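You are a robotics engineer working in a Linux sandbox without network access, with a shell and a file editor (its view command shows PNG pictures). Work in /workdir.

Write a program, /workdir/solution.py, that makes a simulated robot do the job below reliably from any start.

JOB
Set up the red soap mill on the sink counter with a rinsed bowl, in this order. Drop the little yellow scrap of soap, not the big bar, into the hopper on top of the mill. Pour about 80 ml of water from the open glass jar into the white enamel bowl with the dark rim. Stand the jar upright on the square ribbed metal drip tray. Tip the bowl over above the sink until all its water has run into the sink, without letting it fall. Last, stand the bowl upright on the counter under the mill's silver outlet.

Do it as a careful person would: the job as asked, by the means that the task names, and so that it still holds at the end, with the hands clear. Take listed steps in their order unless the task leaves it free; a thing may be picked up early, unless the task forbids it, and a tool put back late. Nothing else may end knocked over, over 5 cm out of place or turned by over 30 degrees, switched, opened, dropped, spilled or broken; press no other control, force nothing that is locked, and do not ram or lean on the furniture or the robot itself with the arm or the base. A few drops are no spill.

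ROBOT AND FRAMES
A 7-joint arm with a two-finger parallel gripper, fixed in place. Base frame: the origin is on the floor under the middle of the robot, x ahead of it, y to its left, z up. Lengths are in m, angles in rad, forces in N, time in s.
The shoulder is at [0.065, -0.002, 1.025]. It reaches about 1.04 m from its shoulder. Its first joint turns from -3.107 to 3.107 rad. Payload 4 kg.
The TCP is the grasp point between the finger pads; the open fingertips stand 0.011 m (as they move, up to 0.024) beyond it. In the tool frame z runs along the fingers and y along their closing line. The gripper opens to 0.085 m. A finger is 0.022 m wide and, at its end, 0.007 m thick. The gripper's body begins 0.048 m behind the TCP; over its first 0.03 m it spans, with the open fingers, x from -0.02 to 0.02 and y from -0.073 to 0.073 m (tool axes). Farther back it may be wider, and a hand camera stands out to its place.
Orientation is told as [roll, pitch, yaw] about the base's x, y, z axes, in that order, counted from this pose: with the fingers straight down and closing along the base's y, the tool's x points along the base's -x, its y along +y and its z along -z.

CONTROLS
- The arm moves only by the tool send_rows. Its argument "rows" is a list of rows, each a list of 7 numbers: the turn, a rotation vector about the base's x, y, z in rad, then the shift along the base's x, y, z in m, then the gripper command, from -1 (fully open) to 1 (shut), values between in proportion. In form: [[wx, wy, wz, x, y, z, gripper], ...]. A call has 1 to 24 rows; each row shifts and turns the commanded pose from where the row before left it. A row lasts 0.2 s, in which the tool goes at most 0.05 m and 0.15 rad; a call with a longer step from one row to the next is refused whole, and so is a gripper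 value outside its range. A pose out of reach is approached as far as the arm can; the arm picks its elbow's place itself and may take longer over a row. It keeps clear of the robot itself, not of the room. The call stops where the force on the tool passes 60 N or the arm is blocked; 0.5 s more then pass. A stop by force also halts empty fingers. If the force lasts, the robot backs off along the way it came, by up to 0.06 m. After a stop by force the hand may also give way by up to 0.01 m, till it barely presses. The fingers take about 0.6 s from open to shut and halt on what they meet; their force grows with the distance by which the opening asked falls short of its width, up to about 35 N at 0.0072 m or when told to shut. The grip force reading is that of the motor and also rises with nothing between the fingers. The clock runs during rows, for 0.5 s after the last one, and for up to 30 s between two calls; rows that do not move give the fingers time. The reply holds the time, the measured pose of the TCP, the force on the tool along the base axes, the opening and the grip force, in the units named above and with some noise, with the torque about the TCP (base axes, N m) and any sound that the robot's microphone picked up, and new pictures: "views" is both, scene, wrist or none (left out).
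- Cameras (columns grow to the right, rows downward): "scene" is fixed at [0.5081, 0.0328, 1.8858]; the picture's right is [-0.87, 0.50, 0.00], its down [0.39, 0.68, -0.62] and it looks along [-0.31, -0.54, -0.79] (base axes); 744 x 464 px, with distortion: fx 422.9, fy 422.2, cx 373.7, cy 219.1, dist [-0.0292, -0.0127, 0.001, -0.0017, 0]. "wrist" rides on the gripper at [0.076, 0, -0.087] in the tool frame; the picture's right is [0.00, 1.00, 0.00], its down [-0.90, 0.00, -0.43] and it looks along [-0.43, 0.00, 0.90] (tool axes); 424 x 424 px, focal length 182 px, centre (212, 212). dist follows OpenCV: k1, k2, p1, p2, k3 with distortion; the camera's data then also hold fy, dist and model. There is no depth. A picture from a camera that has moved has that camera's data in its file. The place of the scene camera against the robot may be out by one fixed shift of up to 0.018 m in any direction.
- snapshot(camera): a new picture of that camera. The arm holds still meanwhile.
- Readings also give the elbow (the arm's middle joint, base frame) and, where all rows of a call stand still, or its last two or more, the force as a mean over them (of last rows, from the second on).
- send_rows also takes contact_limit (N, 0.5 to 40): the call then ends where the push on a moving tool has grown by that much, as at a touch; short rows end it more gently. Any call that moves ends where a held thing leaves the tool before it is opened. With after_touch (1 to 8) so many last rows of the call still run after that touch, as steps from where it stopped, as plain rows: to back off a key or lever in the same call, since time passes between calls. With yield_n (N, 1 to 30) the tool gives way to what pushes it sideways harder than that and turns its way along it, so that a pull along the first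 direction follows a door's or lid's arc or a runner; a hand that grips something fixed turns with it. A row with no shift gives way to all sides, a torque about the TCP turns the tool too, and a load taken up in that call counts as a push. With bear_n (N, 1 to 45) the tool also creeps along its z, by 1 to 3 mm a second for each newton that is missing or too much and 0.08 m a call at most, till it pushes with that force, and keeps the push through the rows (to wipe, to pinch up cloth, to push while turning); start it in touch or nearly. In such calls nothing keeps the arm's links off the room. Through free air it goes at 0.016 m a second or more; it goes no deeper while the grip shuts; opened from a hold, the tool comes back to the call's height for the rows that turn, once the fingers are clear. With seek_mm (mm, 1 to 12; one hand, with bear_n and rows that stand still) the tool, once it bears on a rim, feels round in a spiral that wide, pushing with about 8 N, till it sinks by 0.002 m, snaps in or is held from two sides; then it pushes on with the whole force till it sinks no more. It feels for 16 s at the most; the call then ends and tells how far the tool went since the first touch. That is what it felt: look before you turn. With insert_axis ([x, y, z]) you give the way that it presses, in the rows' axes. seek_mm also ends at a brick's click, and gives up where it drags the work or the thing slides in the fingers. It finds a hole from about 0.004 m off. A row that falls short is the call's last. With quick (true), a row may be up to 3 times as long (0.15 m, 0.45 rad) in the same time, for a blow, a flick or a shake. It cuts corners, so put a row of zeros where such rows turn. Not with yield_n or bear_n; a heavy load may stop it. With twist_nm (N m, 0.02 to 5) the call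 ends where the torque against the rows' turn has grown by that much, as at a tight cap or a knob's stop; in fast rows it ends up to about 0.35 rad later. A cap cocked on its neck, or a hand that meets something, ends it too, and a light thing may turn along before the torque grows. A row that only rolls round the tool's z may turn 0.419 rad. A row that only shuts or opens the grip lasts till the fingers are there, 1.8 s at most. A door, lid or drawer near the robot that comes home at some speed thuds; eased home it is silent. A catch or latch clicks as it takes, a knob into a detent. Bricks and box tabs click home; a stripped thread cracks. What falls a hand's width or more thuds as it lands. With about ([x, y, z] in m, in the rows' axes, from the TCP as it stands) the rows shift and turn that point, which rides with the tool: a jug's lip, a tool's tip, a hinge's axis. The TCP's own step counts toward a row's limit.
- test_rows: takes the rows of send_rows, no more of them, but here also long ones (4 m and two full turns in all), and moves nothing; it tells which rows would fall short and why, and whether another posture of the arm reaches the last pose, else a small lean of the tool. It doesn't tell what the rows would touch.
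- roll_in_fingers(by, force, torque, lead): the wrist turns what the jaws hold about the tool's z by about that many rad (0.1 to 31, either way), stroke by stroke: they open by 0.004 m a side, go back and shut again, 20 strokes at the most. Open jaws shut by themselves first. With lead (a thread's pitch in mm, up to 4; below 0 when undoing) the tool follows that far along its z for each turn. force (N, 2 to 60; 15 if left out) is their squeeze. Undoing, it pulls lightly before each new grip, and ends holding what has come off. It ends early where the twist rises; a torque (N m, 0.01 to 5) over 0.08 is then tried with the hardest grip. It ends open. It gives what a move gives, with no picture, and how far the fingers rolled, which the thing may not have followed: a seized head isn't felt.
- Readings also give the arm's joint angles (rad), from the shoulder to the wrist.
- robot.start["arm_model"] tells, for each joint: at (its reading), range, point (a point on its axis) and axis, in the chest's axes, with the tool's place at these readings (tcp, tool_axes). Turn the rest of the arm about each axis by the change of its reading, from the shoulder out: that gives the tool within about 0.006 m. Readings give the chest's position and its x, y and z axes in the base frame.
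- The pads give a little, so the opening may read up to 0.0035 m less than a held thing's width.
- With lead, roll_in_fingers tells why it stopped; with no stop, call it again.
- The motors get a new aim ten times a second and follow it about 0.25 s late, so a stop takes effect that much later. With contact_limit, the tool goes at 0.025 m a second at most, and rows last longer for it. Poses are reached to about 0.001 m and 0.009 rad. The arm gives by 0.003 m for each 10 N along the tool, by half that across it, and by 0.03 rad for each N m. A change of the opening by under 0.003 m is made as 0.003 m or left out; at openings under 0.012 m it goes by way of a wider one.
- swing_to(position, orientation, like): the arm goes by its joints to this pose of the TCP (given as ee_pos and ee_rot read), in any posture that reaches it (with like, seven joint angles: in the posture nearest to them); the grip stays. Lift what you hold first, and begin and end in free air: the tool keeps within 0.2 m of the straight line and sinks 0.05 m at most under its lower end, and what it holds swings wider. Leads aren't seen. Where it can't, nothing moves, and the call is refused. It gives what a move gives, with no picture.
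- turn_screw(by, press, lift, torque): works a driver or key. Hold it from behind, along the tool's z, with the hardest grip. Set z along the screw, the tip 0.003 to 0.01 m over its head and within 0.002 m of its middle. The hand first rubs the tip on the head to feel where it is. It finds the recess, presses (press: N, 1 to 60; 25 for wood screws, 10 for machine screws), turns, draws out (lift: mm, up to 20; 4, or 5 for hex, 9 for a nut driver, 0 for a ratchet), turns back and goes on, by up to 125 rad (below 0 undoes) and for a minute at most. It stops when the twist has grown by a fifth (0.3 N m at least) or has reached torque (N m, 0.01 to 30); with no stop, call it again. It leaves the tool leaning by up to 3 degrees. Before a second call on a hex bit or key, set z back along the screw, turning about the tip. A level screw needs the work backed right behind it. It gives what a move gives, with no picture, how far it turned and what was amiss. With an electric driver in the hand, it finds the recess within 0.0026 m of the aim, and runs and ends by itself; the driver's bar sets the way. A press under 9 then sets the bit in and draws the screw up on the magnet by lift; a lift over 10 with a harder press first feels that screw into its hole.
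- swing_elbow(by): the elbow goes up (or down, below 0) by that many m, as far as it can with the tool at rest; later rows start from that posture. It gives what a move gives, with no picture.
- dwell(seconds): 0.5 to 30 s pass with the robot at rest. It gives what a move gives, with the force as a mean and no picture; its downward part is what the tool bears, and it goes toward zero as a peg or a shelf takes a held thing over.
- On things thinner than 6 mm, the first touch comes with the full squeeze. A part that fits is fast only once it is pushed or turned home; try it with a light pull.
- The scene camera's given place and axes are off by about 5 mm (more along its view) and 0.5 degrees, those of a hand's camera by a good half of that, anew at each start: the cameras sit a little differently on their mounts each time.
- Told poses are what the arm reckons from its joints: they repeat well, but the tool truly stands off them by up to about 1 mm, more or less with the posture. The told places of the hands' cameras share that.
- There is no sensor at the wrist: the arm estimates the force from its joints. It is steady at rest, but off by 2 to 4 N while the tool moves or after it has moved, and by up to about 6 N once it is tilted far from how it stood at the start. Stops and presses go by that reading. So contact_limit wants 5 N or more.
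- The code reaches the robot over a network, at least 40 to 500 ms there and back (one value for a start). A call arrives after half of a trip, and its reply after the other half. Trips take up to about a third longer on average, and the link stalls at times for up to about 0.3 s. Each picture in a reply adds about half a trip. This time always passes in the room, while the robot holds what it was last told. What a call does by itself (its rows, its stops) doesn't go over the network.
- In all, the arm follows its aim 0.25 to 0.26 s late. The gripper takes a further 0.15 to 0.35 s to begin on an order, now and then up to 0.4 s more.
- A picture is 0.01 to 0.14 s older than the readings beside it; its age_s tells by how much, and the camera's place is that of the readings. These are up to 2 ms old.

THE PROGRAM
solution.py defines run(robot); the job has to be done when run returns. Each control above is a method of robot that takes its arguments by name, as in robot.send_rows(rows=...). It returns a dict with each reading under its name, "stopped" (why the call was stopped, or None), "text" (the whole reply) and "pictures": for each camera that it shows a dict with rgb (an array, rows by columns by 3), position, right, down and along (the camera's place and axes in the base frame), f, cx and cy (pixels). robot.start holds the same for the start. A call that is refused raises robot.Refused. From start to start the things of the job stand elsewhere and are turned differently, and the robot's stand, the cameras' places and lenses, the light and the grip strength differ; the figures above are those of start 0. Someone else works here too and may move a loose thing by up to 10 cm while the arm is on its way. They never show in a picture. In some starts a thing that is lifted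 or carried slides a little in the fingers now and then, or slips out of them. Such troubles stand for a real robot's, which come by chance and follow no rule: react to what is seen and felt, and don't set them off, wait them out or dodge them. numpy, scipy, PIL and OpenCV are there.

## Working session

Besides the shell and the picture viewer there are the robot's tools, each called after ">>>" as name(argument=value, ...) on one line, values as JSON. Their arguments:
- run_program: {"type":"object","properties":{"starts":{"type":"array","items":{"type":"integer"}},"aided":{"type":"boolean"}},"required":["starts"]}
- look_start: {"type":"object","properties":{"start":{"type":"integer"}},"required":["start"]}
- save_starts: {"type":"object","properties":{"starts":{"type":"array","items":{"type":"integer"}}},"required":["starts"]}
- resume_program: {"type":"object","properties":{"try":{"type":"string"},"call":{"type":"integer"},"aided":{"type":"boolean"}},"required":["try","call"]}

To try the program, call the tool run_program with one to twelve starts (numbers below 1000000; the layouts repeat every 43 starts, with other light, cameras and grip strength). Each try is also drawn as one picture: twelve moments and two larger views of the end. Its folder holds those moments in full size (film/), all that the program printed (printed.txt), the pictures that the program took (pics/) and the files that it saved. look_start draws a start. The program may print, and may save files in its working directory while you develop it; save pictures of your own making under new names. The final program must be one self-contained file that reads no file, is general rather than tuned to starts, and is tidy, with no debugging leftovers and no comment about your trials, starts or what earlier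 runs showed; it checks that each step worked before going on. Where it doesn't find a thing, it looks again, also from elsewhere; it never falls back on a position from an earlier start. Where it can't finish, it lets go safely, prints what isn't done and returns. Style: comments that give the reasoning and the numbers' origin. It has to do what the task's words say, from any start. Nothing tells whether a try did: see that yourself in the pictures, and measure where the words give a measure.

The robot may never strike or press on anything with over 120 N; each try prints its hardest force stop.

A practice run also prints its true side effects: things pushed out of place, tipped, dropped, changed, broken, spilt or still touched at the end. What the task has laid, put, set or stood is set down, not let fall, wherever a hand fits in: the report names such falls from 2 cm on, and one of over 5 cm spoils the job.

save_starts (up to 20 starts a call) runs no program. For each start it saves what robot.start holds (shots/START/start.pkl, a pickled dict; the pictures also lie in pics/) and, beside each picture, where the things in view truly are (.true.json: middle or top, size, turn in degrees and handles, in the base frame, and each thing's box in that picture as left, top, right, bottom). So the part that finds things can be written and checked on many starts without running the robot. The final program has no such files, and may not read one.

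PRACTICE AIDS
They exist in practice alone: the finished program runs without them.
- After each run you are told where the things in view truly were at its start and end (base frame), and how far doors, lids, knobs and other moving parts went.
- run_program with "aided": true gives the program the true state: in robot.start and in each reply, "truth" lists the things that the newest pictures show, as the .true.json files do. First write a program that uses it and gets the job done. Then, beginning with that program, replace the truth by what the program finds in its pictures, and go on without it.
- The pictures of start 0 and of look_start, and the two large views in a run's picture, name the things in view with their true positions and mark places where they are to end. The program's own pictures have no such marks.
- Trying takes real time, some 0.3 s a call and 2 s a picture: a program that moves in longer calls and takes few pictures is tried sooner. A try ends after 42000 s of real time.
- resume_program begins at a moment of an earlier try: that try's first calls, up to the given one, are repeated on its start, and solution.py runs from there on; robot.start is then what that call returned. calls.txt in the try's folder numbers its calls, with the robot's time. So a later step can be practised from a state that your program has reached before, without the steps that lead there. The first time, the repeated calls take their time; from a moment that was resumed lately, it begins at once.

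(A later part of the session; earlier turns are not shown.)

>>> run_program(starts=[112,113,114,116,117,118,119,120,121,122,123,125])

```text
start 112: the program ran to its end; ended at 324 s after 165 calls; force stops 0; side effects: none; picture: runs/016_start112/film.png
truly, at the start (base frame, m): soap end middle [0.071, -0.496, 0.916], turned -39.0 degrees; soap mill hopper top [0.092, -0.658, 1.086], turned -135.0 degrees; glass jar middle [0.018, -0.566, 0.996], turned 121.0 degrees; enamel bowl middle [0.206, -0.588, 0.94], turned -61.0 degrees; drip tray top [0.396, -0.679, 0.911], turned 135.0 degrees; sink bowl middle [0.719, -0.266, 0.752], turned -135.0 degrees; mill catch spot top [0.154, -0.595, 0.91], turned 135.0 degrees
truly, at the end (base frame, m): glass jar middle [0.395, -0.68, 1.0], turned -179.0 degrees; enamel bowl middle [0.153, -0.595, 0.94], turned -116.0 degrees; drip tray top [0.396, -0.679, 0.911], turned 135.0 degrees; sink bowl middle [0.719, -0.266, 0.752], turned -135.0 degrees; mill catch spot top [0.154, -0.595, 0.91], turned 135.0 degrees; soap mill crank middle [0.08, -0.67, 1.045], turned to 0.0 degrees (shut 0.0, open 360.0); soap mill pusher middle [0.212, -0.735, 0.951], turned -135.0 degrees; ribbed drip tray middle [0.396, -0.679, 0.916], turned 135.0 degrees; top wash counter drawer middle [0.154, -0.732, 0.787], slid to 0.0 (shut 0.0, open 0.475); iron water filter tap middle [0.452, -0.722, 1.229], turned to 0.0 degrees (shut 0.0, open 90.0); conditioner dispenser plunger middle [0.301, -0.88, 1.178], slid to -0.0 (shut 0.0, open 0.022); laundry soap bar middle [0.608, -0.707, 0.927], turned -135.0 degrees
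truly, parts that move: tap spout turns from 0 (shut) to 60 (open) degrees: 0 at the start, 0 to 0 on the way, 0 at the end; iron water filter tap turns from 0 (shut) to 90 (open) degrees: 0 at the start, 0 to 0 on the way, 0 at the end; soap mill crank turns from 0 (shut) to 360 (open) degrees: -0 at the start, -0 to -0 on the way, 0 at the end; conditioner dispenser plunger slides from 0 (shut) to 22 (open) mm: -0 at the start, -0 to -0 on the way, -0 at the end; detergent dispenser plunger slides from 0 (shut) to 22 (open) mm: -0 at the start, -0 to -0 on the way, -0 at the end; top wash counter drawer slides from 0 (shut) to 475 (open) mm: 0 at the start, 0 to 0 on the way, 0 at the end; tap lever turns from 0 (shut) to 40 (open) degrees: -0 at the start, -0 to -0 on the way, -0 at the end; second wash counter drawer slides from 0 (shut) to 475 (open) mm: 0 at the start, 0 to 0 on the way, 0 at the end
finding the things: a swing ended elsewhere (None)
  change at call 39 [('bowl', 'new')]
  change at call 73 [('bowl', 'gone')]
  change at call 80 [('bowl', 'new')]
  level 71.8 call 105
  goal 43.1 tilt 87.5
  level 46.3 call 114
Poured about 71 ml.
  slid bowl call 141 [ 4.8  1.2 -0.7] [-2.2  0.  -0. ]
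All steps are done.
calls 165 pictures 69 t 323.4 cpu 60

start 113: the program ran to its end; ended at 242 s after 122 calls; force stops 0; side effects: none; picture: runs/016_start113/film.png
truly, at the start (base frame, m): soap end middle [0.637, 0.177, 0.916], turned -169.0 degrees; soap mill hopper top [0.728, 0.021, 1.086], turned -45.0 degrees; glass jar middle [0.588, 0.425, 0.996], turned 16.0 degrees; enamel bowl middle [0.443, 0.22, 0.94], turned 175.0 degrees; drip tray top [0.745, 0.377, 0.911], turned -135.0 degrees; sink bowl middle [0.337, 0.648, 0.752], turned -45.0 degrees; mill catch spot top [0.666, 0.083, 0.91], turned -135.0 degrees
truly, at the end (base frame, m): glass jar middle [0.744, 0.377, 1.0], turned 3.0 degrees; enamel bowl middle [0.667, 0.083, 0.94], turned -169.0 degrees; drip tray top [0.745, 0.377, 0.911], turned -135.0 degrees; sink bowl middle [0.337, 0.648, 0.752], turned -45.0 degrees; mill catch spot top [0.666, 0.083, 0.91], turned -135.0 degrees; soap mill crank middle [0.74, 0.009, 1.045], turned to 0.0 degrees (shut 0.0, open 360.0); soap mill pusher middle [0.806, 0.141, 0.951], turned -45.0 degrees; ribbed drip tray middle [0.745, 0.377, 0.916], turned -135.0 degrees; top wash counter drawer middle [0.803, 0.083, 0.787], slid to 0.0 (shut 0.0, open 0.475); iron water filter tap middle [0.793, 0.381, 1.229], turned to 0.0 degrees (shut 0.0, open 90.0); conditioner dispenser plunger middle [0.951, 0.23, 1.178], slid to -0.0 (shut 0.0, open 0.022); dosing cup middle [0.957, -0.09, 0.948], turned -45.0 degrees; second wash counter drawer middle [0.803, 0.083, 0.641], slid to 0.0 (shut 0.0, open 0.475)
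truly, parts that move: iron water filter tap turns from 0 (shut) to 90 (open) degrees: 0 at the start, 0 to 0 on the way, 0 at the end; conditioner dispenser plunger slides from 0 (shut) to 22 (open) mm: -0 at the start, -0 to -0 on the way, -0 at the end; soap mill crank turns from 0 (shut) to 360 (open) degrees: -0 at the start, -0 to -0 on the way, 0 at the end; top wash counter drawer slides from 0 (shut) to 475 (open) mm: 0 at the start, 0 to 0 on the way, 0 at the end; detergent dispenser plunger slides from 0 (shut) to 22 (open) mm: -0 at the start, -0 to -0 on the way, -0 at the end; second wash counter drawer slides from 0 (shut) to 475 (open) mm: 0 at the start, 0 to 0 on the way, 0 at the end; tap spout turns from 0 (shut) to 60 (open) degrees: 0 at the start, 0 to 0 on the way, 0 at the end; tap lever turns from 0 (shut) to 40 (open) degrees: -0 at the start, -0 to -0 on the way, -0 at the end
  level 65.8 call 58
  goal 37.1 tilt 89.0
  level 36.8 call 67
Poured about 81 ml.
  slid bowl call 97 [ 3.7 -1.6 -2.1] [-0.2 -1.5 -0.1]
  STOP 118 stand_bowl>set_down>glide>through>send stopped in row 8: the force on the tool changed by as much as was asked; the commanded pose now lies on the row's line, as far along as the tool got [1.5, -0.3, 0.8]
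All steps are done.
calls 122 pictures 49 t 241.2 cpu 46

start 114: the program ran to its end; ended at 79 s after 19 calls; force stops 0; side effects: none; picture: runs/016_start114/film.png
truly, at the start (base frame, m): soap end middle [0.153, -0.742, 0.916], turned -98.0 degrees; soap mill hopper top [0.092, -0.728, 1.086], turned -135.0 degrees; glass jar middle [0.256, -0.629, 0.996], turned -137.0 degrees; enamel bowl middle [0.367, -0.52, 0.94], turned -77.0 degrees; drip tray top [0.45, -0.747, 0.911], turned 135.0 degrees; sink bowl middle [0.719, -0.337, 0.752], turned -135.0 degrees; mill catch spot top [0.154, -0.666, 0.91], turned 135.0 degrees
truly, at the end (base frame, m): soap end middle [0.153, -0.742, 0.916], turned -98.0 degrees; soap mill hopper top [0.092, -0.728, 1.086], turned -135.0 degrees; glass jar middle [0.256, -0.629, 0.996], turned -137.0 degrees; enamel bowl middle [0.367, -0.52, 0.94], turned -77.0 degrees; drip tray top [0.45, -0.747, 0.911], turned 135.0 degrees; sink bowl middle [0.719, -0.337, 0.752], turned -135.0 degrees; mill catch spot top [0.154, -0.666, 0.91], turned 135.0 degrees; soap mill crank middle [0.08, -0.74, 1.045], turned to -0.0 degrees (shut 0.0, open 360.0); soap mill pusher middle [0.212, -0.806, 0.951], turned -135.0 degrees; conditioner dispenser plunger middle [0.301, -0.951, 1.178], slid to -0.0 (shut 0.0, open 0.022); iron water filter tap middle [0.452, -0.793, 1.229], turned to 0.0 degrees (shut 0.0, open 90.0); ribbed drip tray middle [0.45, -0.747, 0.916], turned 135.0 degrees; dosing cup middle [-0.017, -0.959, 0.948], turned -135.0 degrees; detergent dispenser plunger middle [0.166, -1.085, 1.178], slid to -0.0 (shut 0.0, open 0.022)
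truly, parts that move: tap spout turns from 0 (shut) to 60 (open) degrees: 0 at the start, 0 to 0 on the way, 0 at the end; tap lever turns from 0 (shut) to 40 (open) degrees: -0 at the start, -0 to -0 on the way, -0 at the end; iron water filter tap turns from 0 (shut) to 90 (open) degrees: 0 at the start, 0 to 0 on the way, 0 at the end; conditioner dispenser plunger slides from 0 (shut) to 22 (open) mm: -0 at the start, -0 to -0 on the way, -0 at the end; soap mill crank turns from 0 (shut) to 360 (open) degrees: -0 at the start, -0 to -0 on the way, -0 at the end; detergent dispenser plunger slides from 0 (shut) to 22 (open) mm: -0 at the start, -0 to -0 on the way, -0 at the end
  change at call 7 [('bowl', 'new')]
the soap scrap into the hopper: things stand too close for the hand, and there is no way to make room
the soap scrap into the hopper: things stand too close for the hand, and there is no way to make room
the soap scrap into the hopper: things stand too close for the hand, and there is no way to make room
the soap scrap into the hopper: things stand too close for the hand, and there is no way to make room
the soap scrap into the hopper: things stand too close for the hand, and there is no way to make room
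Not done: the soap scrap into the hopper; 80 ml into the bowl; the jar onto the tray; the bowl emptied over the sink; the bowl under the outlet
calls 19 pictures 11 t 78.4 cpu 72

start 116: the program ran to its end; ended at 222 s after 119 calls; force stops 0; side effects: none; picture: runs/016_start116/film.png
truly, at the start (base frame, m): soap end middle [0.208, -0.686, 0.916], turned -17.0 degrees; soap mill hopper top [0.021, -0.658, 1.086], turned -135.0 degrees; glass jar middle [0.019, -0.515, 0.996], turned 143.0 degrees; enamel bowl middle [0.271, -0.412, 0.94], turned -143.0 degrees; drip tray top [0.373, -0.631, 0.911], turned 135.0 degrees; sink bowl middle [0.648, -0.266, 0.752], turned -135.0 degrees; mill catch spot top [0.083, -0.595, 0.91], turned 135.0 degrees
truly, at the end (base frame, m): soap end middle [0.031, -0.657, 1.106], turned -45.0 degrees; soap mill hopper top [0.021, -0.658, 1.086], turned -135.0 degrees; glass jar middle [0.372, -0.629, 1.0], turned 129.0 degrees; enamel bowl middle [0.085, -0.595, 0.94], turned 179.0 degrees; drip tray top [0.373, -0.631, 0.911], turned 135.0 degrees; sink bowl middle [0.648, -0.266, 0.752], turned -135.0 degrees; mill catch spot top [0.083, -0.595, 0.91], turned 135.0 degrees; soap mill crank middle [0.009, -0.67, 1.045], turned to -0.0 degrees (shut 0.0, open 360.0); soap mill pusher middle [0.141, -0.735, 0.951], turned -135.0 degrees; ribbed drip tray middle [0.373, -0.631, 0.916], turned 135.0 degrees; top wash counter drawer middle [0.083, -0.732, 0.787], slid to 0.0 (shut 0.0, open 0.475); iron water filter tap middle [0.381, -0.722, 1.229], turned to 0.0 degrees (shut 0.0, open 90.0); conditioner dispenser plunger middle [0.23, -0.88, 1.178], slid to -0.0 (shut 0.0, open 0.022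); dosing cup middle [-0.093, -0.843, 0.948], turned -135.0 degrees; second wash counter drawer middle [0.083, -0.732, 0.641], slid to 0.0 (shut 0.0, open 0.475)
truly, parts that move: tap spout turns from 0 (shut) to 60 (open) degrees: 0 at the start, 0 to 0 on the way, 0 at the end; iron water filter tap turns from 0 (shut) to 90 (open) degrees: 0 at the start, 0 to 0 on the way, 0 at the end; soap mill crank turns from 0 (shut) to 360 (open) degrees: -0 at the start, -0 to -0 on the way, -0 at the end; conditioner dispenser plunger slides from 0 (shut) to 22 (open) mm: -0 at the start, -0 to -0 on the way, -0 at the end; top wash counter drawer slides from 0 (shut) to 475 (open) mm: 0 at the start, 0 to 0 on the way, 0 at the end; detergent dispenser plunger slides from 0 (shut) to 22 (open) mm: -0 at the start, -0 to -0 on the way, -0 at the end; second wash counter drawer slides from 0 (shut) to 475 (open) mm: 0 at the start, 0 to 0 on the way, 0 at the end; tap lever turns from 0 (shut) to 40 (open) degrees: -0 at the start, -0 to -0 on the way, -0 at the end
  level 63.3 call 58
  goal 34.6 tilt 89.6
  level 32.3 call 67
Poured about 86 ml.
  slid bowl call 95 [ 2.5 -0.6 -1. ] [-0.9 -1.8 -0.1]
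All steps are done.
calls 119 pictures 49 t 221.9 cpu 47

start 117: the program ran to its end; ended at 256 s after 130 calls; force stops 0; side effects: none; picture: runs/016_start117/film.png
truly, at the start (base frame, m): soap end middle [0.088, -0.63, 0.916], turned 38.0 degrees; soap mill hopper top [-0.014, -0.693, 1.086], turned -135.0 degrees; glass jar middle [0.168, -0.52, 0.996], turned -26.0 degrees; enamel bowl middle [0.243, -0.385, 0.94], turned -145.0 degrees; drip tray top [0.287, -0.655, 0.911], turned 135.0 degrees; sink bowl middle [0.613, -0.302, 0.752], turned -135.0 degrees; mill catch spot top [0.048, -0.631, 0.91], turned 135.0 degrees; sponge middle [0.727, 0.119, 0.926]; sponge middle [0.8, 0.192, 0.926]; tap spout middle [0.723, -0.412, 1.182], turned to 0.0 degrees (shut 0.0, open 60.0)
truly, at the end (base frame, m): soap mill hopper top [-0.014, -0.693, 1.086], turned -135.0 degrees; glass jar middle [0.289, -0.654, 1.0], turned -42.0 degrees; enamel bowl middle [0.049, -0.631, 0.94], turned -167.0 degrees; drip tray top [0.287, -0.655, 0.911], turned 135.0 degrees; sink bowl middle [0.613, -0.302, 0.752], turned -135.0 degrees; mill catch spot top [0.048, -0.631, 0.91], turned 135.0 degrees; soap mill crank middle [-0.026, -0.705, 1.045], turned to -0.0 degrees (shut 0.0, open 360.0); soap mill pusher middle [0.106, -0.771, 0.951], turned -135.0 degrees; ribbed drip tray middle [0.287, -0.655, 0.916], turned 135.0 degrees; top wash counter drawer middle [0.048, -0.767, 0.787], slid to 0.0 (shut 0.0, open 0.475); iron water filter tap middle [0.346, -0.757, 1.229], turned to 0.0 degrees (shut 0.0, open 90.0); conditioner dispenser plunger middle [0.194, -0.916, 1.178], slid to -0.0 (shut 0.0, open 0.022); laundry soap bar middle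 [0.499, -0.683, 0.927], turned -135.0 degrees; dosing cup middle [-0.18, -0.867, 0.948], turned -135.0 degrees; second wash counter drawer middle [0.048, -0.767, 0.641], slid to 0.0 (shut 0.0, open 0.475)
truly, parts that move: tap spout turns from 0 (shut) to 60 (open) degrees: 0 at the start, 0 to 0 on the way, 0 at the end; iron water filter tap turns from 0 (shut) to 90 (open) degrees: 0 at the start, 0 to 0 on the way, 0 at the end; soap mill crank turns from 0 (shut) to 360 (open) degrees: -0 at the start, -0 to -0 on the way, -0 at the end; conditioner dispenser plunger slides from 0 (shut) to 22 (open) mm: -0 at the start, -0 to -0 on the way, -0 at the end; top wash counter drawer slides from 0 (shut) to 475 (open) mm: 0 at the start, 0 to 0 on the way, 0 at the end; detergent dispenser plunger slides from 0 (shut) to 22 (open) mm: -0 at the start, -0 to -0 on the way, -0 at the end; second wash counter drawer slides from 0 (shut) to 475 (open) mm: 0 at the start, 0 to 0 on the way, 0 at the end; tap lever turns from 0 (shut) to 40 (open) degrees: -0 at the start, -0 to -0 on the way, -0 at the end
  change at call 6 [('bowl', 'new')]
  level 62.8 call 56
  goal 34.1 tilt 89.8
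  level 33.6 call 65
Poured about 81 ml.
the bowl emptied over the sink: a swing ended elsewhere (None)
the bowl emptied over the sink: a swing ended elsewhere (None)
All steps are done.
calls 130 pictures 53 t 255.3 cpu 75

start 118: the program ran to its end; ended at 270 s after 138 calls; force stops 0; side effects: none; picture: runs/016_start118/film.png
truly, at the start (base frame, m): soap end middle [0.652, 0.154, 0.916], turned 29.0 degrees; soap mill hopper top [0.658, 0.021, 1.086], turned -45.0 degrees; glass jar middle [0.559, 0.131, 0.996], turned 54.0 degrees; enamel bowl middle [0.394, 0.209, 0.94], turned 26.0 degrees; drip tray top [0.699, 0.305, 0.911], turned -135.0 degrees; sink bowl middle [0.266, 0.648, 0.752], turned -45.0 degrees; mill catch spot top [0.595, 0.083, 0.91], turned -135.0 degrees; soap mill crank middle [0.67, 0.009, 1.045], turned to -0.0 degrees (shut 0.0, open 360.0); soap mill pusher middle [0.735, 0.141, 0.951], turned -45.0 degrees
truly, at the end (base frame, m): soap mill hopper top [0.658, 0.021, 1.086], turned -45.0 degrees; glass jar middle [0.701, 0.307, 1.0], turned 129.0 degrees; enamel bowl middle [0.595, 0.086, 0.94], turned 62.0 degrees; drip tray top [0.699, 0.305, 0.911], turned -135.0 degrees; sink bowl middle [0.266, 0.648, 0.752], turned -45.0 degrees; mill catch spot top [0.595, 0.083, 0.91], turned -135.0 degrees; soap mill crank middle [0.67, 0.009, 1.045], turned to 0.0 degrees (shut 0.0, open 360.0); soap mill pusher middle [0.735, 0.141, 0.951], turned -45.0 degrees; ribbed drip tray middle [0.699, 0.305, 0.916], turned -135.0 degrees; top wash counter drawer middle [0.732, 0.083, 0.787], slid to 0.0 (shut 0.0, open 0.475); iron water filter tap middle [0.722, 0.381, 1.229], turned to 0.0 degrees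 (shut 0.0, open 90.0); conditioner dispenser plunger middle [0.88, 0.23, 1.178], slid to -0.0 (shut 0.0, open 0.022); laundry soap bar middle [0.727, 0.518, 0.927], turned -45.0 degrees; second wash counter drawer middle [0.732, 0.083, 0.641], slid to 0.0 (shut 0.0, open 0.475)
truly, parts that move: soap mill crank turns from 0 (shut) to 360 (open) degrees: -0 at the start, -0 to -0 on the way, 0 at the end; iron water filter tap turns from 0 (shut) to 90 (open) degrees: 0 at the start, 0 to 0 on the way, 0 at the end; conditioner dispenser plunger slides from 0 (shut) to 22 (open) mm: -0 at the start, -0 to -0 on the way, -0 at the end; detergent dispenser plunger slides from 0 (shut) to 22 (open) mm: -0 at the start, -0 to -0 on the way, -0 at the end; top wash counter drawer slides from 0 (shut) to 475 (open) mm: 0 at the start, 0 to 0 on the way, 0 at the end; second wash counter drawer slides from 0 (shut) to 475 (open) mm: 0 at the start, 0 to 0 on the way, 0 at the end; tap spout turns from 0 (shut) to 60 (open) degrees: 0 at the start, 0 to 0 on the way, 0 at the end; tap lever turns from 0 (shut) to 40 (open) degrees: -0 at the start, -0 to -0 on the way, -0 at the end
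  change at call 7 [('bowl', 'new'), ('jar', 'new'), ('tray', 'new')]
  change at call 59 [('tray', 8)]
  level 62.0 call 66
  change at call 71 [('tray', 7)]
  goal 33.3 tilt 89.9
  level 35.1 call 84
Poured about 75 ml.
  slid bowl call 112 [2.7 0.3 2.2] [-1.3 -2.4 -0. ]
All steps are done.
calls 138 pictures 58 t 269.4 cpu 47

start 119: the program ran to its end; ended at 272 s after 137 calls; force stops 0; side effects: none; picture: runs/016_start119/film.png
truly, at the start (base frame, m): soap end middle [0.48, -0.621, 0.916], turned 179.0 degrees; soap mill hopper top [0.43, -0.7, 1.086], turned -90.0 degrees; glass jar middle [0.318, -0.671, 0.996], turned 80.0 degrees; enamel bowl middle [0.353, -0.375, 0.94], turned -148.0 degrees; drip tray top [0.635, -0.46, 0.911], turned -180.0 degrees; sink bowl middle [0.596, 0.02, 0.752], turned -90.0 degrees; tap spout middle [0.752, 0.02, 1.182], turned to 0.0 degrees (shut 0.0, open 60.0); tap lever middle [0.83, -0.04, 0.982], turned to -0.0 degrees (shut 0.0, open 40.0); sponge middle [0.38, 0.399, 0.926]; kettle switch middle [0.603, 0.413, 0.948], turned to 0.0 degrees (shut 0.0, open 14.0); plug middle [0.824, 0.21, 0.926], turned -90.0 degrees; kettle middle [0.7, 0.437, 1.024], turned -90.0 degrees
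truly, at the end (base frame, m): soap end middle [0.423, -0.7, 1.091], turned 92.0 degrees; soap mill hopper top [0.43, -0.7, 1.086], turned -90.0 degrees; glass jar middle [0.637, -0.458, 1.0], turned 95.0 degrees; enamel bowl middle [0.43, -0.614, 0.94], turned -163.0 degrees; drip tray top [0.635, -0.46, 0.911], turned -180.0 degrees; sink bowl middle [0.596, 0.02, 0.752], turned -90.0 degrees; mill catch spot top [0.43, -0.612, 0.91], turned -180.0 degrees; soap mill crank middle [0.43, -0.717, 1.045], turned to -0.0 degrees (shut 0.0, open 360.0); soap mill pusher middle [0.57, -0.67, 0.951], turned -90.0 degrees; ribbed drip tray middle [0.635, -0.46, 0.916], turned -180.0 degrees; iron water filter tap middle [0.73, -0.491, 1.229], turned to 0.0 degrees (shut 0.0, open 90.0); conditioner dispenser plunger middle [0.735, -0.71, 1.178], slid to -0.0 (shut 0.0, open 0.022); dosing cup middle [0.455, -0.94, 0.948], turned -90.0 degrees; laundry soap bar middle [0.805, -0.33, 0.927], turned -90.0 degrees
truly, parts that move: tap spout turns from 0 (shut) to 60 (open) degrees: 0 at the start, 0 to 0 on the way, 0 at the end; tap lever turns from 0 (shut) to 40 (open) degrees: -0 at the start, -0 to -0 on the way, -0 at the end; kettle switch turns from 0 (shut) to 14 (open) degrees: 0 at the start, 0 to 0 on the way, 0 at the end; iron water filter tap turns from 0 (shut) to 90 (open) degrees: 0 at the start, 0 to 0 on the way, 0 at the end; soap mill crank turns from 0 (shut) to 360 (open) degrees: -0 at the start, -0 to -0 on the way, -0 at the end; conditioner dispenser plunger slides from 0 (shut) to 22 (open) mm: -0 at the start, -0 to -0 on the way, -0 at the end; detergent dispenser plunger slides from 0 (shut) to 22 (open) mm: -0 at the start, -0 to -0 on the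 way, -0 at the end; top wash counter drawer slides from 0 (shut) to 475 (open) mm: 0 at the start, 0 to 0 on the way, 0 at the end
  change at call 16 [('soap', 58)]
  REFUSED 37 swing_to drop_soap>swing>swing>swing_leg it found no way there; nothing moved
  level 66.5 call 75
  goal 37.8 tilt 88.8
  level 39.8 call 84
Poured about 74 ml.
  slid bowl call 111 [ 5.3 -1.3 -0.6] [ 0.1  0.8 -0. ]
All steps are done.
calls 137 pictures 55 t 271.1 cpu 47

start 120: the program ran to its end; ended at 219 s after 127 calls; force stops 0; side effects: none; picture: runs/016_start120/film.png
truly, at the start (base frame, m): soap end middle [0.129, -0.692, 0.916], turned -168.0 degrees; soap mill hopper top [0.021, -0.728, 1.086], turned -135.0 degrees; glass jar middle [0.141, -0.522, 0.996], turned 83.0 degrees; enamel bowl middle [0.265, -0.436, 0.94], turned 60.0 degrees; drip tray top [0.33, -0.698, 0.911], turned 135.0 degrees; sink bowl middle [0.648, -0.337, 0.752], turned -135.0 degrees; mill catch spot top [0.083, -0.666, 0.91], turned 135.0 degrees; sponge middle [0.763, 0.084, 0.926]; sponge middle [0.835, 0.156, 0.926]; kettle switch middle [0.931, -0.064, 0.948], turned to 0.0 degrees (shut 0.0, open 14.0)
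truly, at the end (base frame, m): soap end middle [0.029, -0.722, 1.092], turned 134.0 degrees; soap mill hopper top [0.021, -0.728, 1.086], turned -135.0 degrees; glass jar middle [0.334, -0.695, 1.0], turned 55.0 degrees; enamel bowl middle [0.084, -0.665, 0.94], turned 5.0 degrees; drip tray top [0.33, -0.698, 0.911], turned 135.0 degrees; sink bowl middle [0.648, -0.337, 0.752], turned -135.0 degrees; mill catch spot top [0.083, -0.666, 0.91], turned 135.0 degrees; soap mill crank middle [0.009, -0.74, 1.045], turned to -0.0 degrees (shut 0.0, open 360.0); soap mill pusher middle [0.141, -0.806, 0.951], turned -135.0 degrees; ribbed drip tray middle [0.33, -0.698, 0.916], turned 135.0 degrees; top wash counter drawer middle [0.083, -0.803, 0.787], slid to 0.0 (shut 0.0, open 0.475); iron water filter tap middle [0.381, -0.793, 1.229], turned to 0.0 degrees (shut 0.0, open 90.0); conditioner dispenser plunger middle [0.23, -0.951, 1.178], slid to -0.0 (shut 0.0, open 0.022); dosing cup middle [-0.136, -0.91, 0.948], turned -135.0 degrees; second wash counter drawer middle [0.083, -0.803, 0.641], slid to 0.0 (shut 0.0, open 0.475)
truly, parts that move: kettle switch turns from 0 (shut) to 14 (open) degrees: 0 at the start, 0 to 0 on the way, 0 at the end; tap spout turns from 0 (shut) to 60 (open) degrees: 0 at the start, 0 to 0 on the way, 0 at the end; tap lever turns from 0 (shut) to 40 (open) degrees: -0 at the start, -0 to -0 on the way, -0 at the end; iron water filter tap turns from 0 (shut) to 90 (open) degrees: 0 at the start, 0 to 0 on the way, 0 at the end; soap mill crank turns from 0 (shut) to 360 (open) degrees: -0 at the start, -0 to -0 on the way, -0 at the end; conditioner dispenser plunger slides from 0 (shut) to 22 (open) mm: -0 at the start, -0 to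 -0 on the way, -0 at the end; top wash counter drawer slides from 0 (shut) to 475 (open) mm: 0 at the start, 0 to 0 on the way, 0 at the end; detergent dispenser plunger slides from 0 (shut) to 22 (open) mm: -0 at the start, -0 to -0 on the way, -0 at the end
  change at call 11 [('bowl', 'new')]
  change at call 16 [('bowl', 6)]
  slid soap call 29 [-4.4  0.9  1.9] [-0.  -2.6 -0. ]
  level 60.5 call 65
  goal 31.8 tilt 90.3
  level 35.8 call 74
Poured about 69 ml.
  slid bowl call 102 [ 3.1  0.3 -2.8] [-1.2 -1.1 -0. ]
All steps are done.
calls 127 pictures 53 t 218.9 cpu 48

start 121: the program ran to its end; ended at 219 s after 120 calls; force stops 0; side effects: none; picture: runs/016_start121/film.png
truly, at the start (base frame, m): soap end middle [0.415, 0.152, 0.916], turned 81.0 degrees; soap mill hopper top [0.587, 0.092, 1.086], turned -45.0 degrees; glass jar middle [0.477, 0.203, 0.996], turned 14.0 degrees; enamel bowl middle [0.361, 0.324, 0.94], turned 73.0 degrees; drip tray top [0.603, 0.401, 0.911], turned -135.0 degrees; sink bowl middle [0.196, 0.719, 0.752], turned -45.0 degrees; soap mill crank middle [0.599, 0.08, 1.045], turned to -0.0 degrees (shut 0.0, open 360.0); soap mill pusher middle [0.665, 0.212, 0.951], turned -45.0 degrees
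truly, at the end (base frame, m): soap end middle [0.601, 0.087, 1.105], turned 45.0 degrees; soap mill hopper top [0.587, 0.092, 1.086], turned -45.0 degrees; glass jar middle [0.602, 0.399, 1.0], turned 45.0 degrees; enamel bowl middle [0.527, 0.156, 0.94], turned -77.0 degrees; drip tray top [0.603, 0.401, 0.911], turned -135.0 degrees; sink bowl middle [0.196, 0.719, 0.752], turned -45.0 degrees; mill catch spot top [0.525, 0.154, 0.91], turned -135.0 degrees; soap mill crank middle [0.599, 0.08, 1.045], turned to -0.0 degrees (shut 0.0, open 360.0); soap mill pusher middle [0.665, 0.212, 0.951], turned -45.0 degrees; ribbed drip tray middle [0.603, 0.401, 0.916], turned -135.0 degrees; top wash counter drawer middle [0.661, 0.154, 0.787], slid to 0.0 (shut 0.0, open 0.475); iron water filter tap middle [0.651, 0.452, 1.229], turned to 0.0 degrees (shut 0.0, open 90.0); conditioner dispenser plunger middle [0.81, 0.301, 1.178], slid to -0.0 (shut 0.0, open 0.022); laundry soap bar middle [0.631, 0.613, 0.927], turned -45.0 degrees; second wash counter drawer middle [0.661, 0.154, 0.641], slid to 0.0 (shut 0.0, open 0.475)
truly, parts that move: soap mill crank turns from 0 (shut) to 360 (open) degrees: -0 at the start, -0 to -0 on the way, -0 at the end; iron water filter tap turns from 0 (shut) to 90 (open) degrees: 0 at the start, 0 to 0 on the way, 0 at the end; conditioner dispenser plunger slides from 0 (shut) to 22 (open) mm: -0 at the start, -0 to -0 on the way, -0 at the end; top wash counter drawer slides from 0 (shut) to 475 (open) mm: 0 at the start, 0 to 0 on the way, 0 at the end; detergent dispenser plunger slides from 0 (shut) to 22 (open) mm: -0 at the start, -0 to -0 on the way, -0 at the end; second wash counter drawer slides from 0 (shut) to 475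 (open) mm: 0 at the start, 0 to 0 on the way, 0 at the end; tap spout turns from 0 (shut) to 60 (open) degrees: 0 at the start, 0 to 0 on the way, 0 at the end; tap lever turns from 0 (shut) to 40 (open) degrees: -0 at the start, -0 to -0 on the way, -0 at the end
  change at call 7 [('bowl', 'new')]
  level 67.8 call 57
  goal 39.1 tilt 88.5
  level 39.1 call 66
Poured about 80 ml.
All steps are done.
calls 120 pictures 49 t 218.4 cpu 44

start 122: the program ran to its end; ended at 252 s after 130 calls; force stops 0; side effects: none; picture: runs/016_start122/film.png
truly, at the start (base frame, m): soap end middle [0.336, -0.64, 0.916], turned -7.0 degrees; soap mill hopper top [0.43, -0.6, 1.086], turned -90.0 degrees; glass jar middle [0.503, -0.426, 0.996], turned 71.0 degrees; enamel bowl middle [0.33, -0.339, 0.94], turned -94.0 degrees; drip tray top [0.66, -0.41, 0.911], turned -180.0 degrees; sink bowl middle [0.596, 0.12, 0.752], turned -90.0 degrees; mill catch spot top [0.43, -0.512, 0.91], turned -180.0 degrees; tap spout middle [0.752, 0.12, 1.182], turned to 0.0 degrees (shut 0.0, open 60.0); iron water filter tap middle [0.73, -0.391, 1.229], turned to 0.0 degrees (shut 0.0, open 90.0); tap lever middle [0.83, 0.06, 0.982], turned to -0.0 degrees (shut 0.0, open 40.0); ribbed drip tray middle [0.66, -0.41, 0.916], turned -180.0 degrees; laundry soap bar middle [0.83, -0.28, 0.927], turned -90.0 degrees
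truly, at the end (base frame, m): soap mill hopper top [0.43, -0.6, 1.086], turned -90.0 degrees; glass jar middle [0.662, -0.414, 1.0], turned 145.0 degrees; enamel bowl middle [0.43, -0.511, 0.94], turned -104.0 degrees; drip tray top [0.66, -0.41, 0.911], turned -180.0 degrees; sink bowl middle [0.596, 0.12, 0.752], turned -90.0 degrees; mill catch spot top [0.43, -0.512, 0.91], turned -180.0 degrees; soap mill crank middle [0.43, -0.617, 1.045], turned to -0.0 degrees (shut 0.0, open 360.0); soap mill pusher middle [0.57, -0.57, 0.951], turned -90.0 degrees; ribbed drip tray middle [0.66, -0.41, 0.916], turned -180.0 degrees; top wash counter drawer middle [0.527, -0.609, 0.787], slid to 0.0 (shut 0.0, open 0.475); iron water filter tap middle [0.73, -0.391, 1.229], turned to 0.0 degrees (shut 0.0, open 90.0); conditioner dispenser plunger middle [0.735, -0.61, 1.178], slid to -0.0 (shut 0.0, open 0.022); second wash counter drawer middle [0.527, -0.609, 0.641], slid to 0.0 (shut 0.0, open 0.475)
truly, parts that move: tap spout turns from 0 (shut) to 60 (open) degrees: 0 at the start, 0 to 0 on the way, 0 at the end; iron water filter tap turns from 0 (shut) to 90 (open) degrees: 0 at the start, 0 to 0 on the way, 0 at the end; tap lever turns from 0 (shut) to 40 (open) degrees: -0 at the start, -0 to -0 on the way, -0 at the end; soap mill crank turns from 0 (shut) to 360 (open) degrees: -0 at the start, -0 to -0 on the way, -0 at the end; conditioner dispenser plunger slides from 0 (shut) to 22 (open) mm: -0 at the start, -0 to -0 on the way, -0 at the end; top wash counter drawer slides from 0 (shut) to 475 (open) mm: 0 at the start, 0 to 0 on the way, 0 at the end; detergent dispenser plunger slides from 0 (shut) to 22 (open) mm: -0 at the start, -0 to -0 on the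 way, -0 at the end; second wash counter drawer slides from 0 (shut) to 475 (open) mm: 0 at the start, 0 to 0 on the way, 0 at the end
  REFUSED 2 swing_to find_things>survey>look_down_at>swing>swing>swing_leg it found no way there; nothing moved
  change at call 8 [('bowl', 'new')]
  level 76.3 call 59
  goal 47.6 tilt 86.3
  level 52.6 call 69
  goal 45.1 tilt 87.0
  level 44.3 call 79
Poured about 89 ml.
  slid bowl call 106 [ 3.7 -0.1 -0.4] [-1.4 -0.7 -0. ]
All steps are done.
calls 130 pictures 54 t 251.6 cpu 44

start 123: the program ran to its end; ended at 224 s after 126 calls; force stops 0; side effects: none; picture: runs/016_start123/film.png
truly, at the start (base frame, m): soap end middle [0.397, -0.305, 0.916], turned 36.0 degrees; soap mill hopper top [0.53, -0.55, 1.086], turned -90.0 degrees; glass jar middle [0.753, -0.509, 0.996], turned -177.0 degrees; enamel bowl middle [0.557, -0.268, 0.94], turned 129.0 degrees; drip tray top [0.76, -0.365, 0.911], turned -180.0 degrees; sink bowl middle [0.696, 0.17, 0.752], turned -90.0 degrees; mill catch spot top [0.53, -0.462, 0.91], turned -180.0 degrees
truly, at the end (base frame, m): soap end middle [0.523, -0.549, 1.091], turned 91.0 degrees; soap mill hopper top [0.53, -0.55, 1.086], turned -90.0 degrees; glass jar middle [0.731, -0.341, 1.0], turned 168.0 degrees; enamel bowl middle [0.528, -0.463, 0.94], turned 79.0 degrees; drip tray top [0.76, -0.365, 0.911], turned -180.0 degrees; sink bowl middle [0.696, 0.17, 0.752], turned -90.0 degrees; mill catch spot top [0.53, -0.462, 0.91], turned -180.0 degrees; soap mill crank middle [0.53, -0.567, 1.045], turned to -0.0 degrees (shut 0.0, open 360.0); soap mill pusher middle [0.67, -0.52, 0.951], turned -90.0 degrees; ribbed drip tray middle [0.76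, -0.365, 0.916], turned -180.0 degrees; top wash counter drawer middle [0.627, -0.559, 0.787], slid to 0.0 (shut 0.0, open 0.475); iron water filter tap middle [0.83, -0.341, 1.229], turned to 0.0 degrees (shut 0.0, open 90.0); conditioner dispenser plunger middle [0.835, -0.56, 1.178], slid to -0.0 (shut 0.0, open 0.022); laundry soap bar middle [0.93, -0.235, 0.927], turned -90.0 degrees; second wash counter drawer middle [0.627, -0.559, 0.641], slid to 0.0 (shut 0.0, open 0.475)
truly, parts that move: soap mill crank turns from 0 (shut) to 360 (open) degrees: -0 at the start, -0 to -0 on the way, -0 at the end; iron water filter tap turns from 0 (shut) to 90 (open) degrees: 0 at the start, 0 to 0 on the way, 0 at the end; conditioner dispenser plunger slides from 0 (shut) to 22 (open) mm: -0 at the start, -0 to -0 on the way, -0 at the end; top wash counter drawer slides from 0 (shut) to 475 (open) mm: 0 at the start, 0 to 0 on the way, 0 at the end; second wash counter drawer slides from 0 (shut) to 475 (open) mm: 0 at the start, 0 to 0 on the way, 0 at the end; detergent dispenser plunger slides from 0 (shut) to 22 (open) mm: -0 at the start, -0 to -0 on the way, -0 at the end; tap lever turns from 0 (shut) to 40 (open) degrees: -0 at the start, -0 to -0 on the way, -0 at the end; tap spout turns from 0 (shut) to 60 (open) degrees: 0 at the start, 0 to 0 on the way, 0 at the end
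finding the things: there is no clear way for the arm
  change at call 9 [('jar', 'new'), ('pusher', 'new'), ('tray', 'new')]
  level 58.8 call 64
  goal 30.1 tilt 90.8
  level 32.3 call 73
Poured about 74 ml.
  slid bowl call 101 [ 5.4 -0.2 -2.4] [-1.1  0.6  0. ]
All steps are done.
calls 126 pictures 53 t 223.7 cpu 50

start 125: the program ran to its end; ended at 230 s after 122 calls; force stops 0; side effects: none; picture: runs/016_start125/film.png
truly, at the start (base frame, m): soap end middle [0.451, -0.033, 0.916], turned 166.0 degrees; soap mill hopper top [0.58, -0.35, 1.086], turned -90.0 degrees; glass jar middle [0.643, -0.136, 0.996], turned 72.0 degrees; enamel bowl middle [0.512, -0.221, 0.94], turned 112.0 degrees; drip tray top [0.853, -0.11, 0.911], turned -180.0 degrees; sink bowl middle [0.746, 0.37, 0.752], turned -90.0 degrees; mill catch spot top [0.58, -0.262, 0.91], turned -180.0 degrees; soap mill crank middle [0.58, -0.367, 1.045], turned to -0.0 degrees (shut 0.0, open 360.0); soap mill pusher middle [0.72, -0.32, 0.951], turned -90.0 degrees; iron water filter tap middle [0.88, -0.141, 1.229], turned to 0.0 degrees (shut 0.0, open 90.0); ribbed drip tray middle [0.853, -0.11, 0.916], turned -180.0 degrees
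truly, at the end (base frame, m): soap end middle [0.572, -0.354, 1.091], turned 91.0 degrees; soap mill hopper top [0.58, -0.35, 1.086], turned -90.0 degrees; glass jar middle [0.855, -0.11, 1.0], turned 74.0 degrees; enamel bowl middle [0.58, -0.263, 0.94], turned 42.0 degrees; drip tray top [0.853, -0.11, 0.911], turned 180.0 degrees; sink bowl middle [0.746, 0.37, 0.752], turned -90.0 degrees; mill catch spot top [0.58, -0.262, 0.91], turned -180.0 degrees; soap mill crank middle [0.58, -0.367, 1.045], turned to -0.0 degrees (shut 0.0, open 360.0); soap mill pusher middle [0.72, -0.32, 0.951], turned -90.0 degrees; ribbed drip tray middle [0.853, -0.11, 0.916], turned 180.0 degrees; top wash counter drawer middle [0.677, -0.359, 0.787], slid to 0.0 (shut 0.0, open 0.475); iron water filter tap middle [0.88, -0.141, 1.229], turned to 0.0 degrees (shut 0.0, open 90.0); conditioner dispenser plunger middle [0.885, -0.36, 1.178], slid to -0.0 (shut 0.0, open 0.022); dosing cup middle [0.673, -0.59, 0.948], turned -90.0 degrees; second wash counter drawer middle [0.677, -0.359, 0.641], slid to 0.0 (shut 0.0, open 0.475)
truly, parts that move: soap mill crank turns from 0 (shut) to 360 (open) degrees: -0 at the start, -0 to -0 on the way, -0 at the end; iron water filter tap turns from 0 (shut) to 90 (open) degrees: 0 at the start, 0 to 0 on the way, 0 at the end; conditioner dispenser plunger slides from 0 (shut) to 22 (open) mm: -0 at the start, -0 to -0 on the way, -0 at the end; top wash counter drawer slides from 0 (shut) to 475 (open) mm: 0 at the start, 0 to 0 on the way, 0 at the end; tap spout turns from 0 (shut) to 60 (open) degrees: 0 at the start, 0 to 0 on the way, 0 at the end; tap lever turns from 0 (shut) to 40 (open) degrees: -0 at the start, -0 to -0 on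 the way, -0 at the end; second wash counter drawer slides from 0 (shut) to 475 (open) mm: 0 at the start, 0 to 0 on the way, 0 at the end; kettle switch turns from 0 (shut) to 14 (open) degrees: 0 at the start, 0 to 0 on the way, 0 at the end
  change at call 8 [('bowl', 'new')]
  level 62.5 call 59
  goal 33.8 tilt 89.8
  level 32.6 call 68
Poured about 83 ml.
  slid bowl call 96 [ 3.1 -1.1 -1.7] [-0.7 -1.4 -0. ]
All steps are done.
calls 122 pictures 49 t 229.2 cpu 44
```

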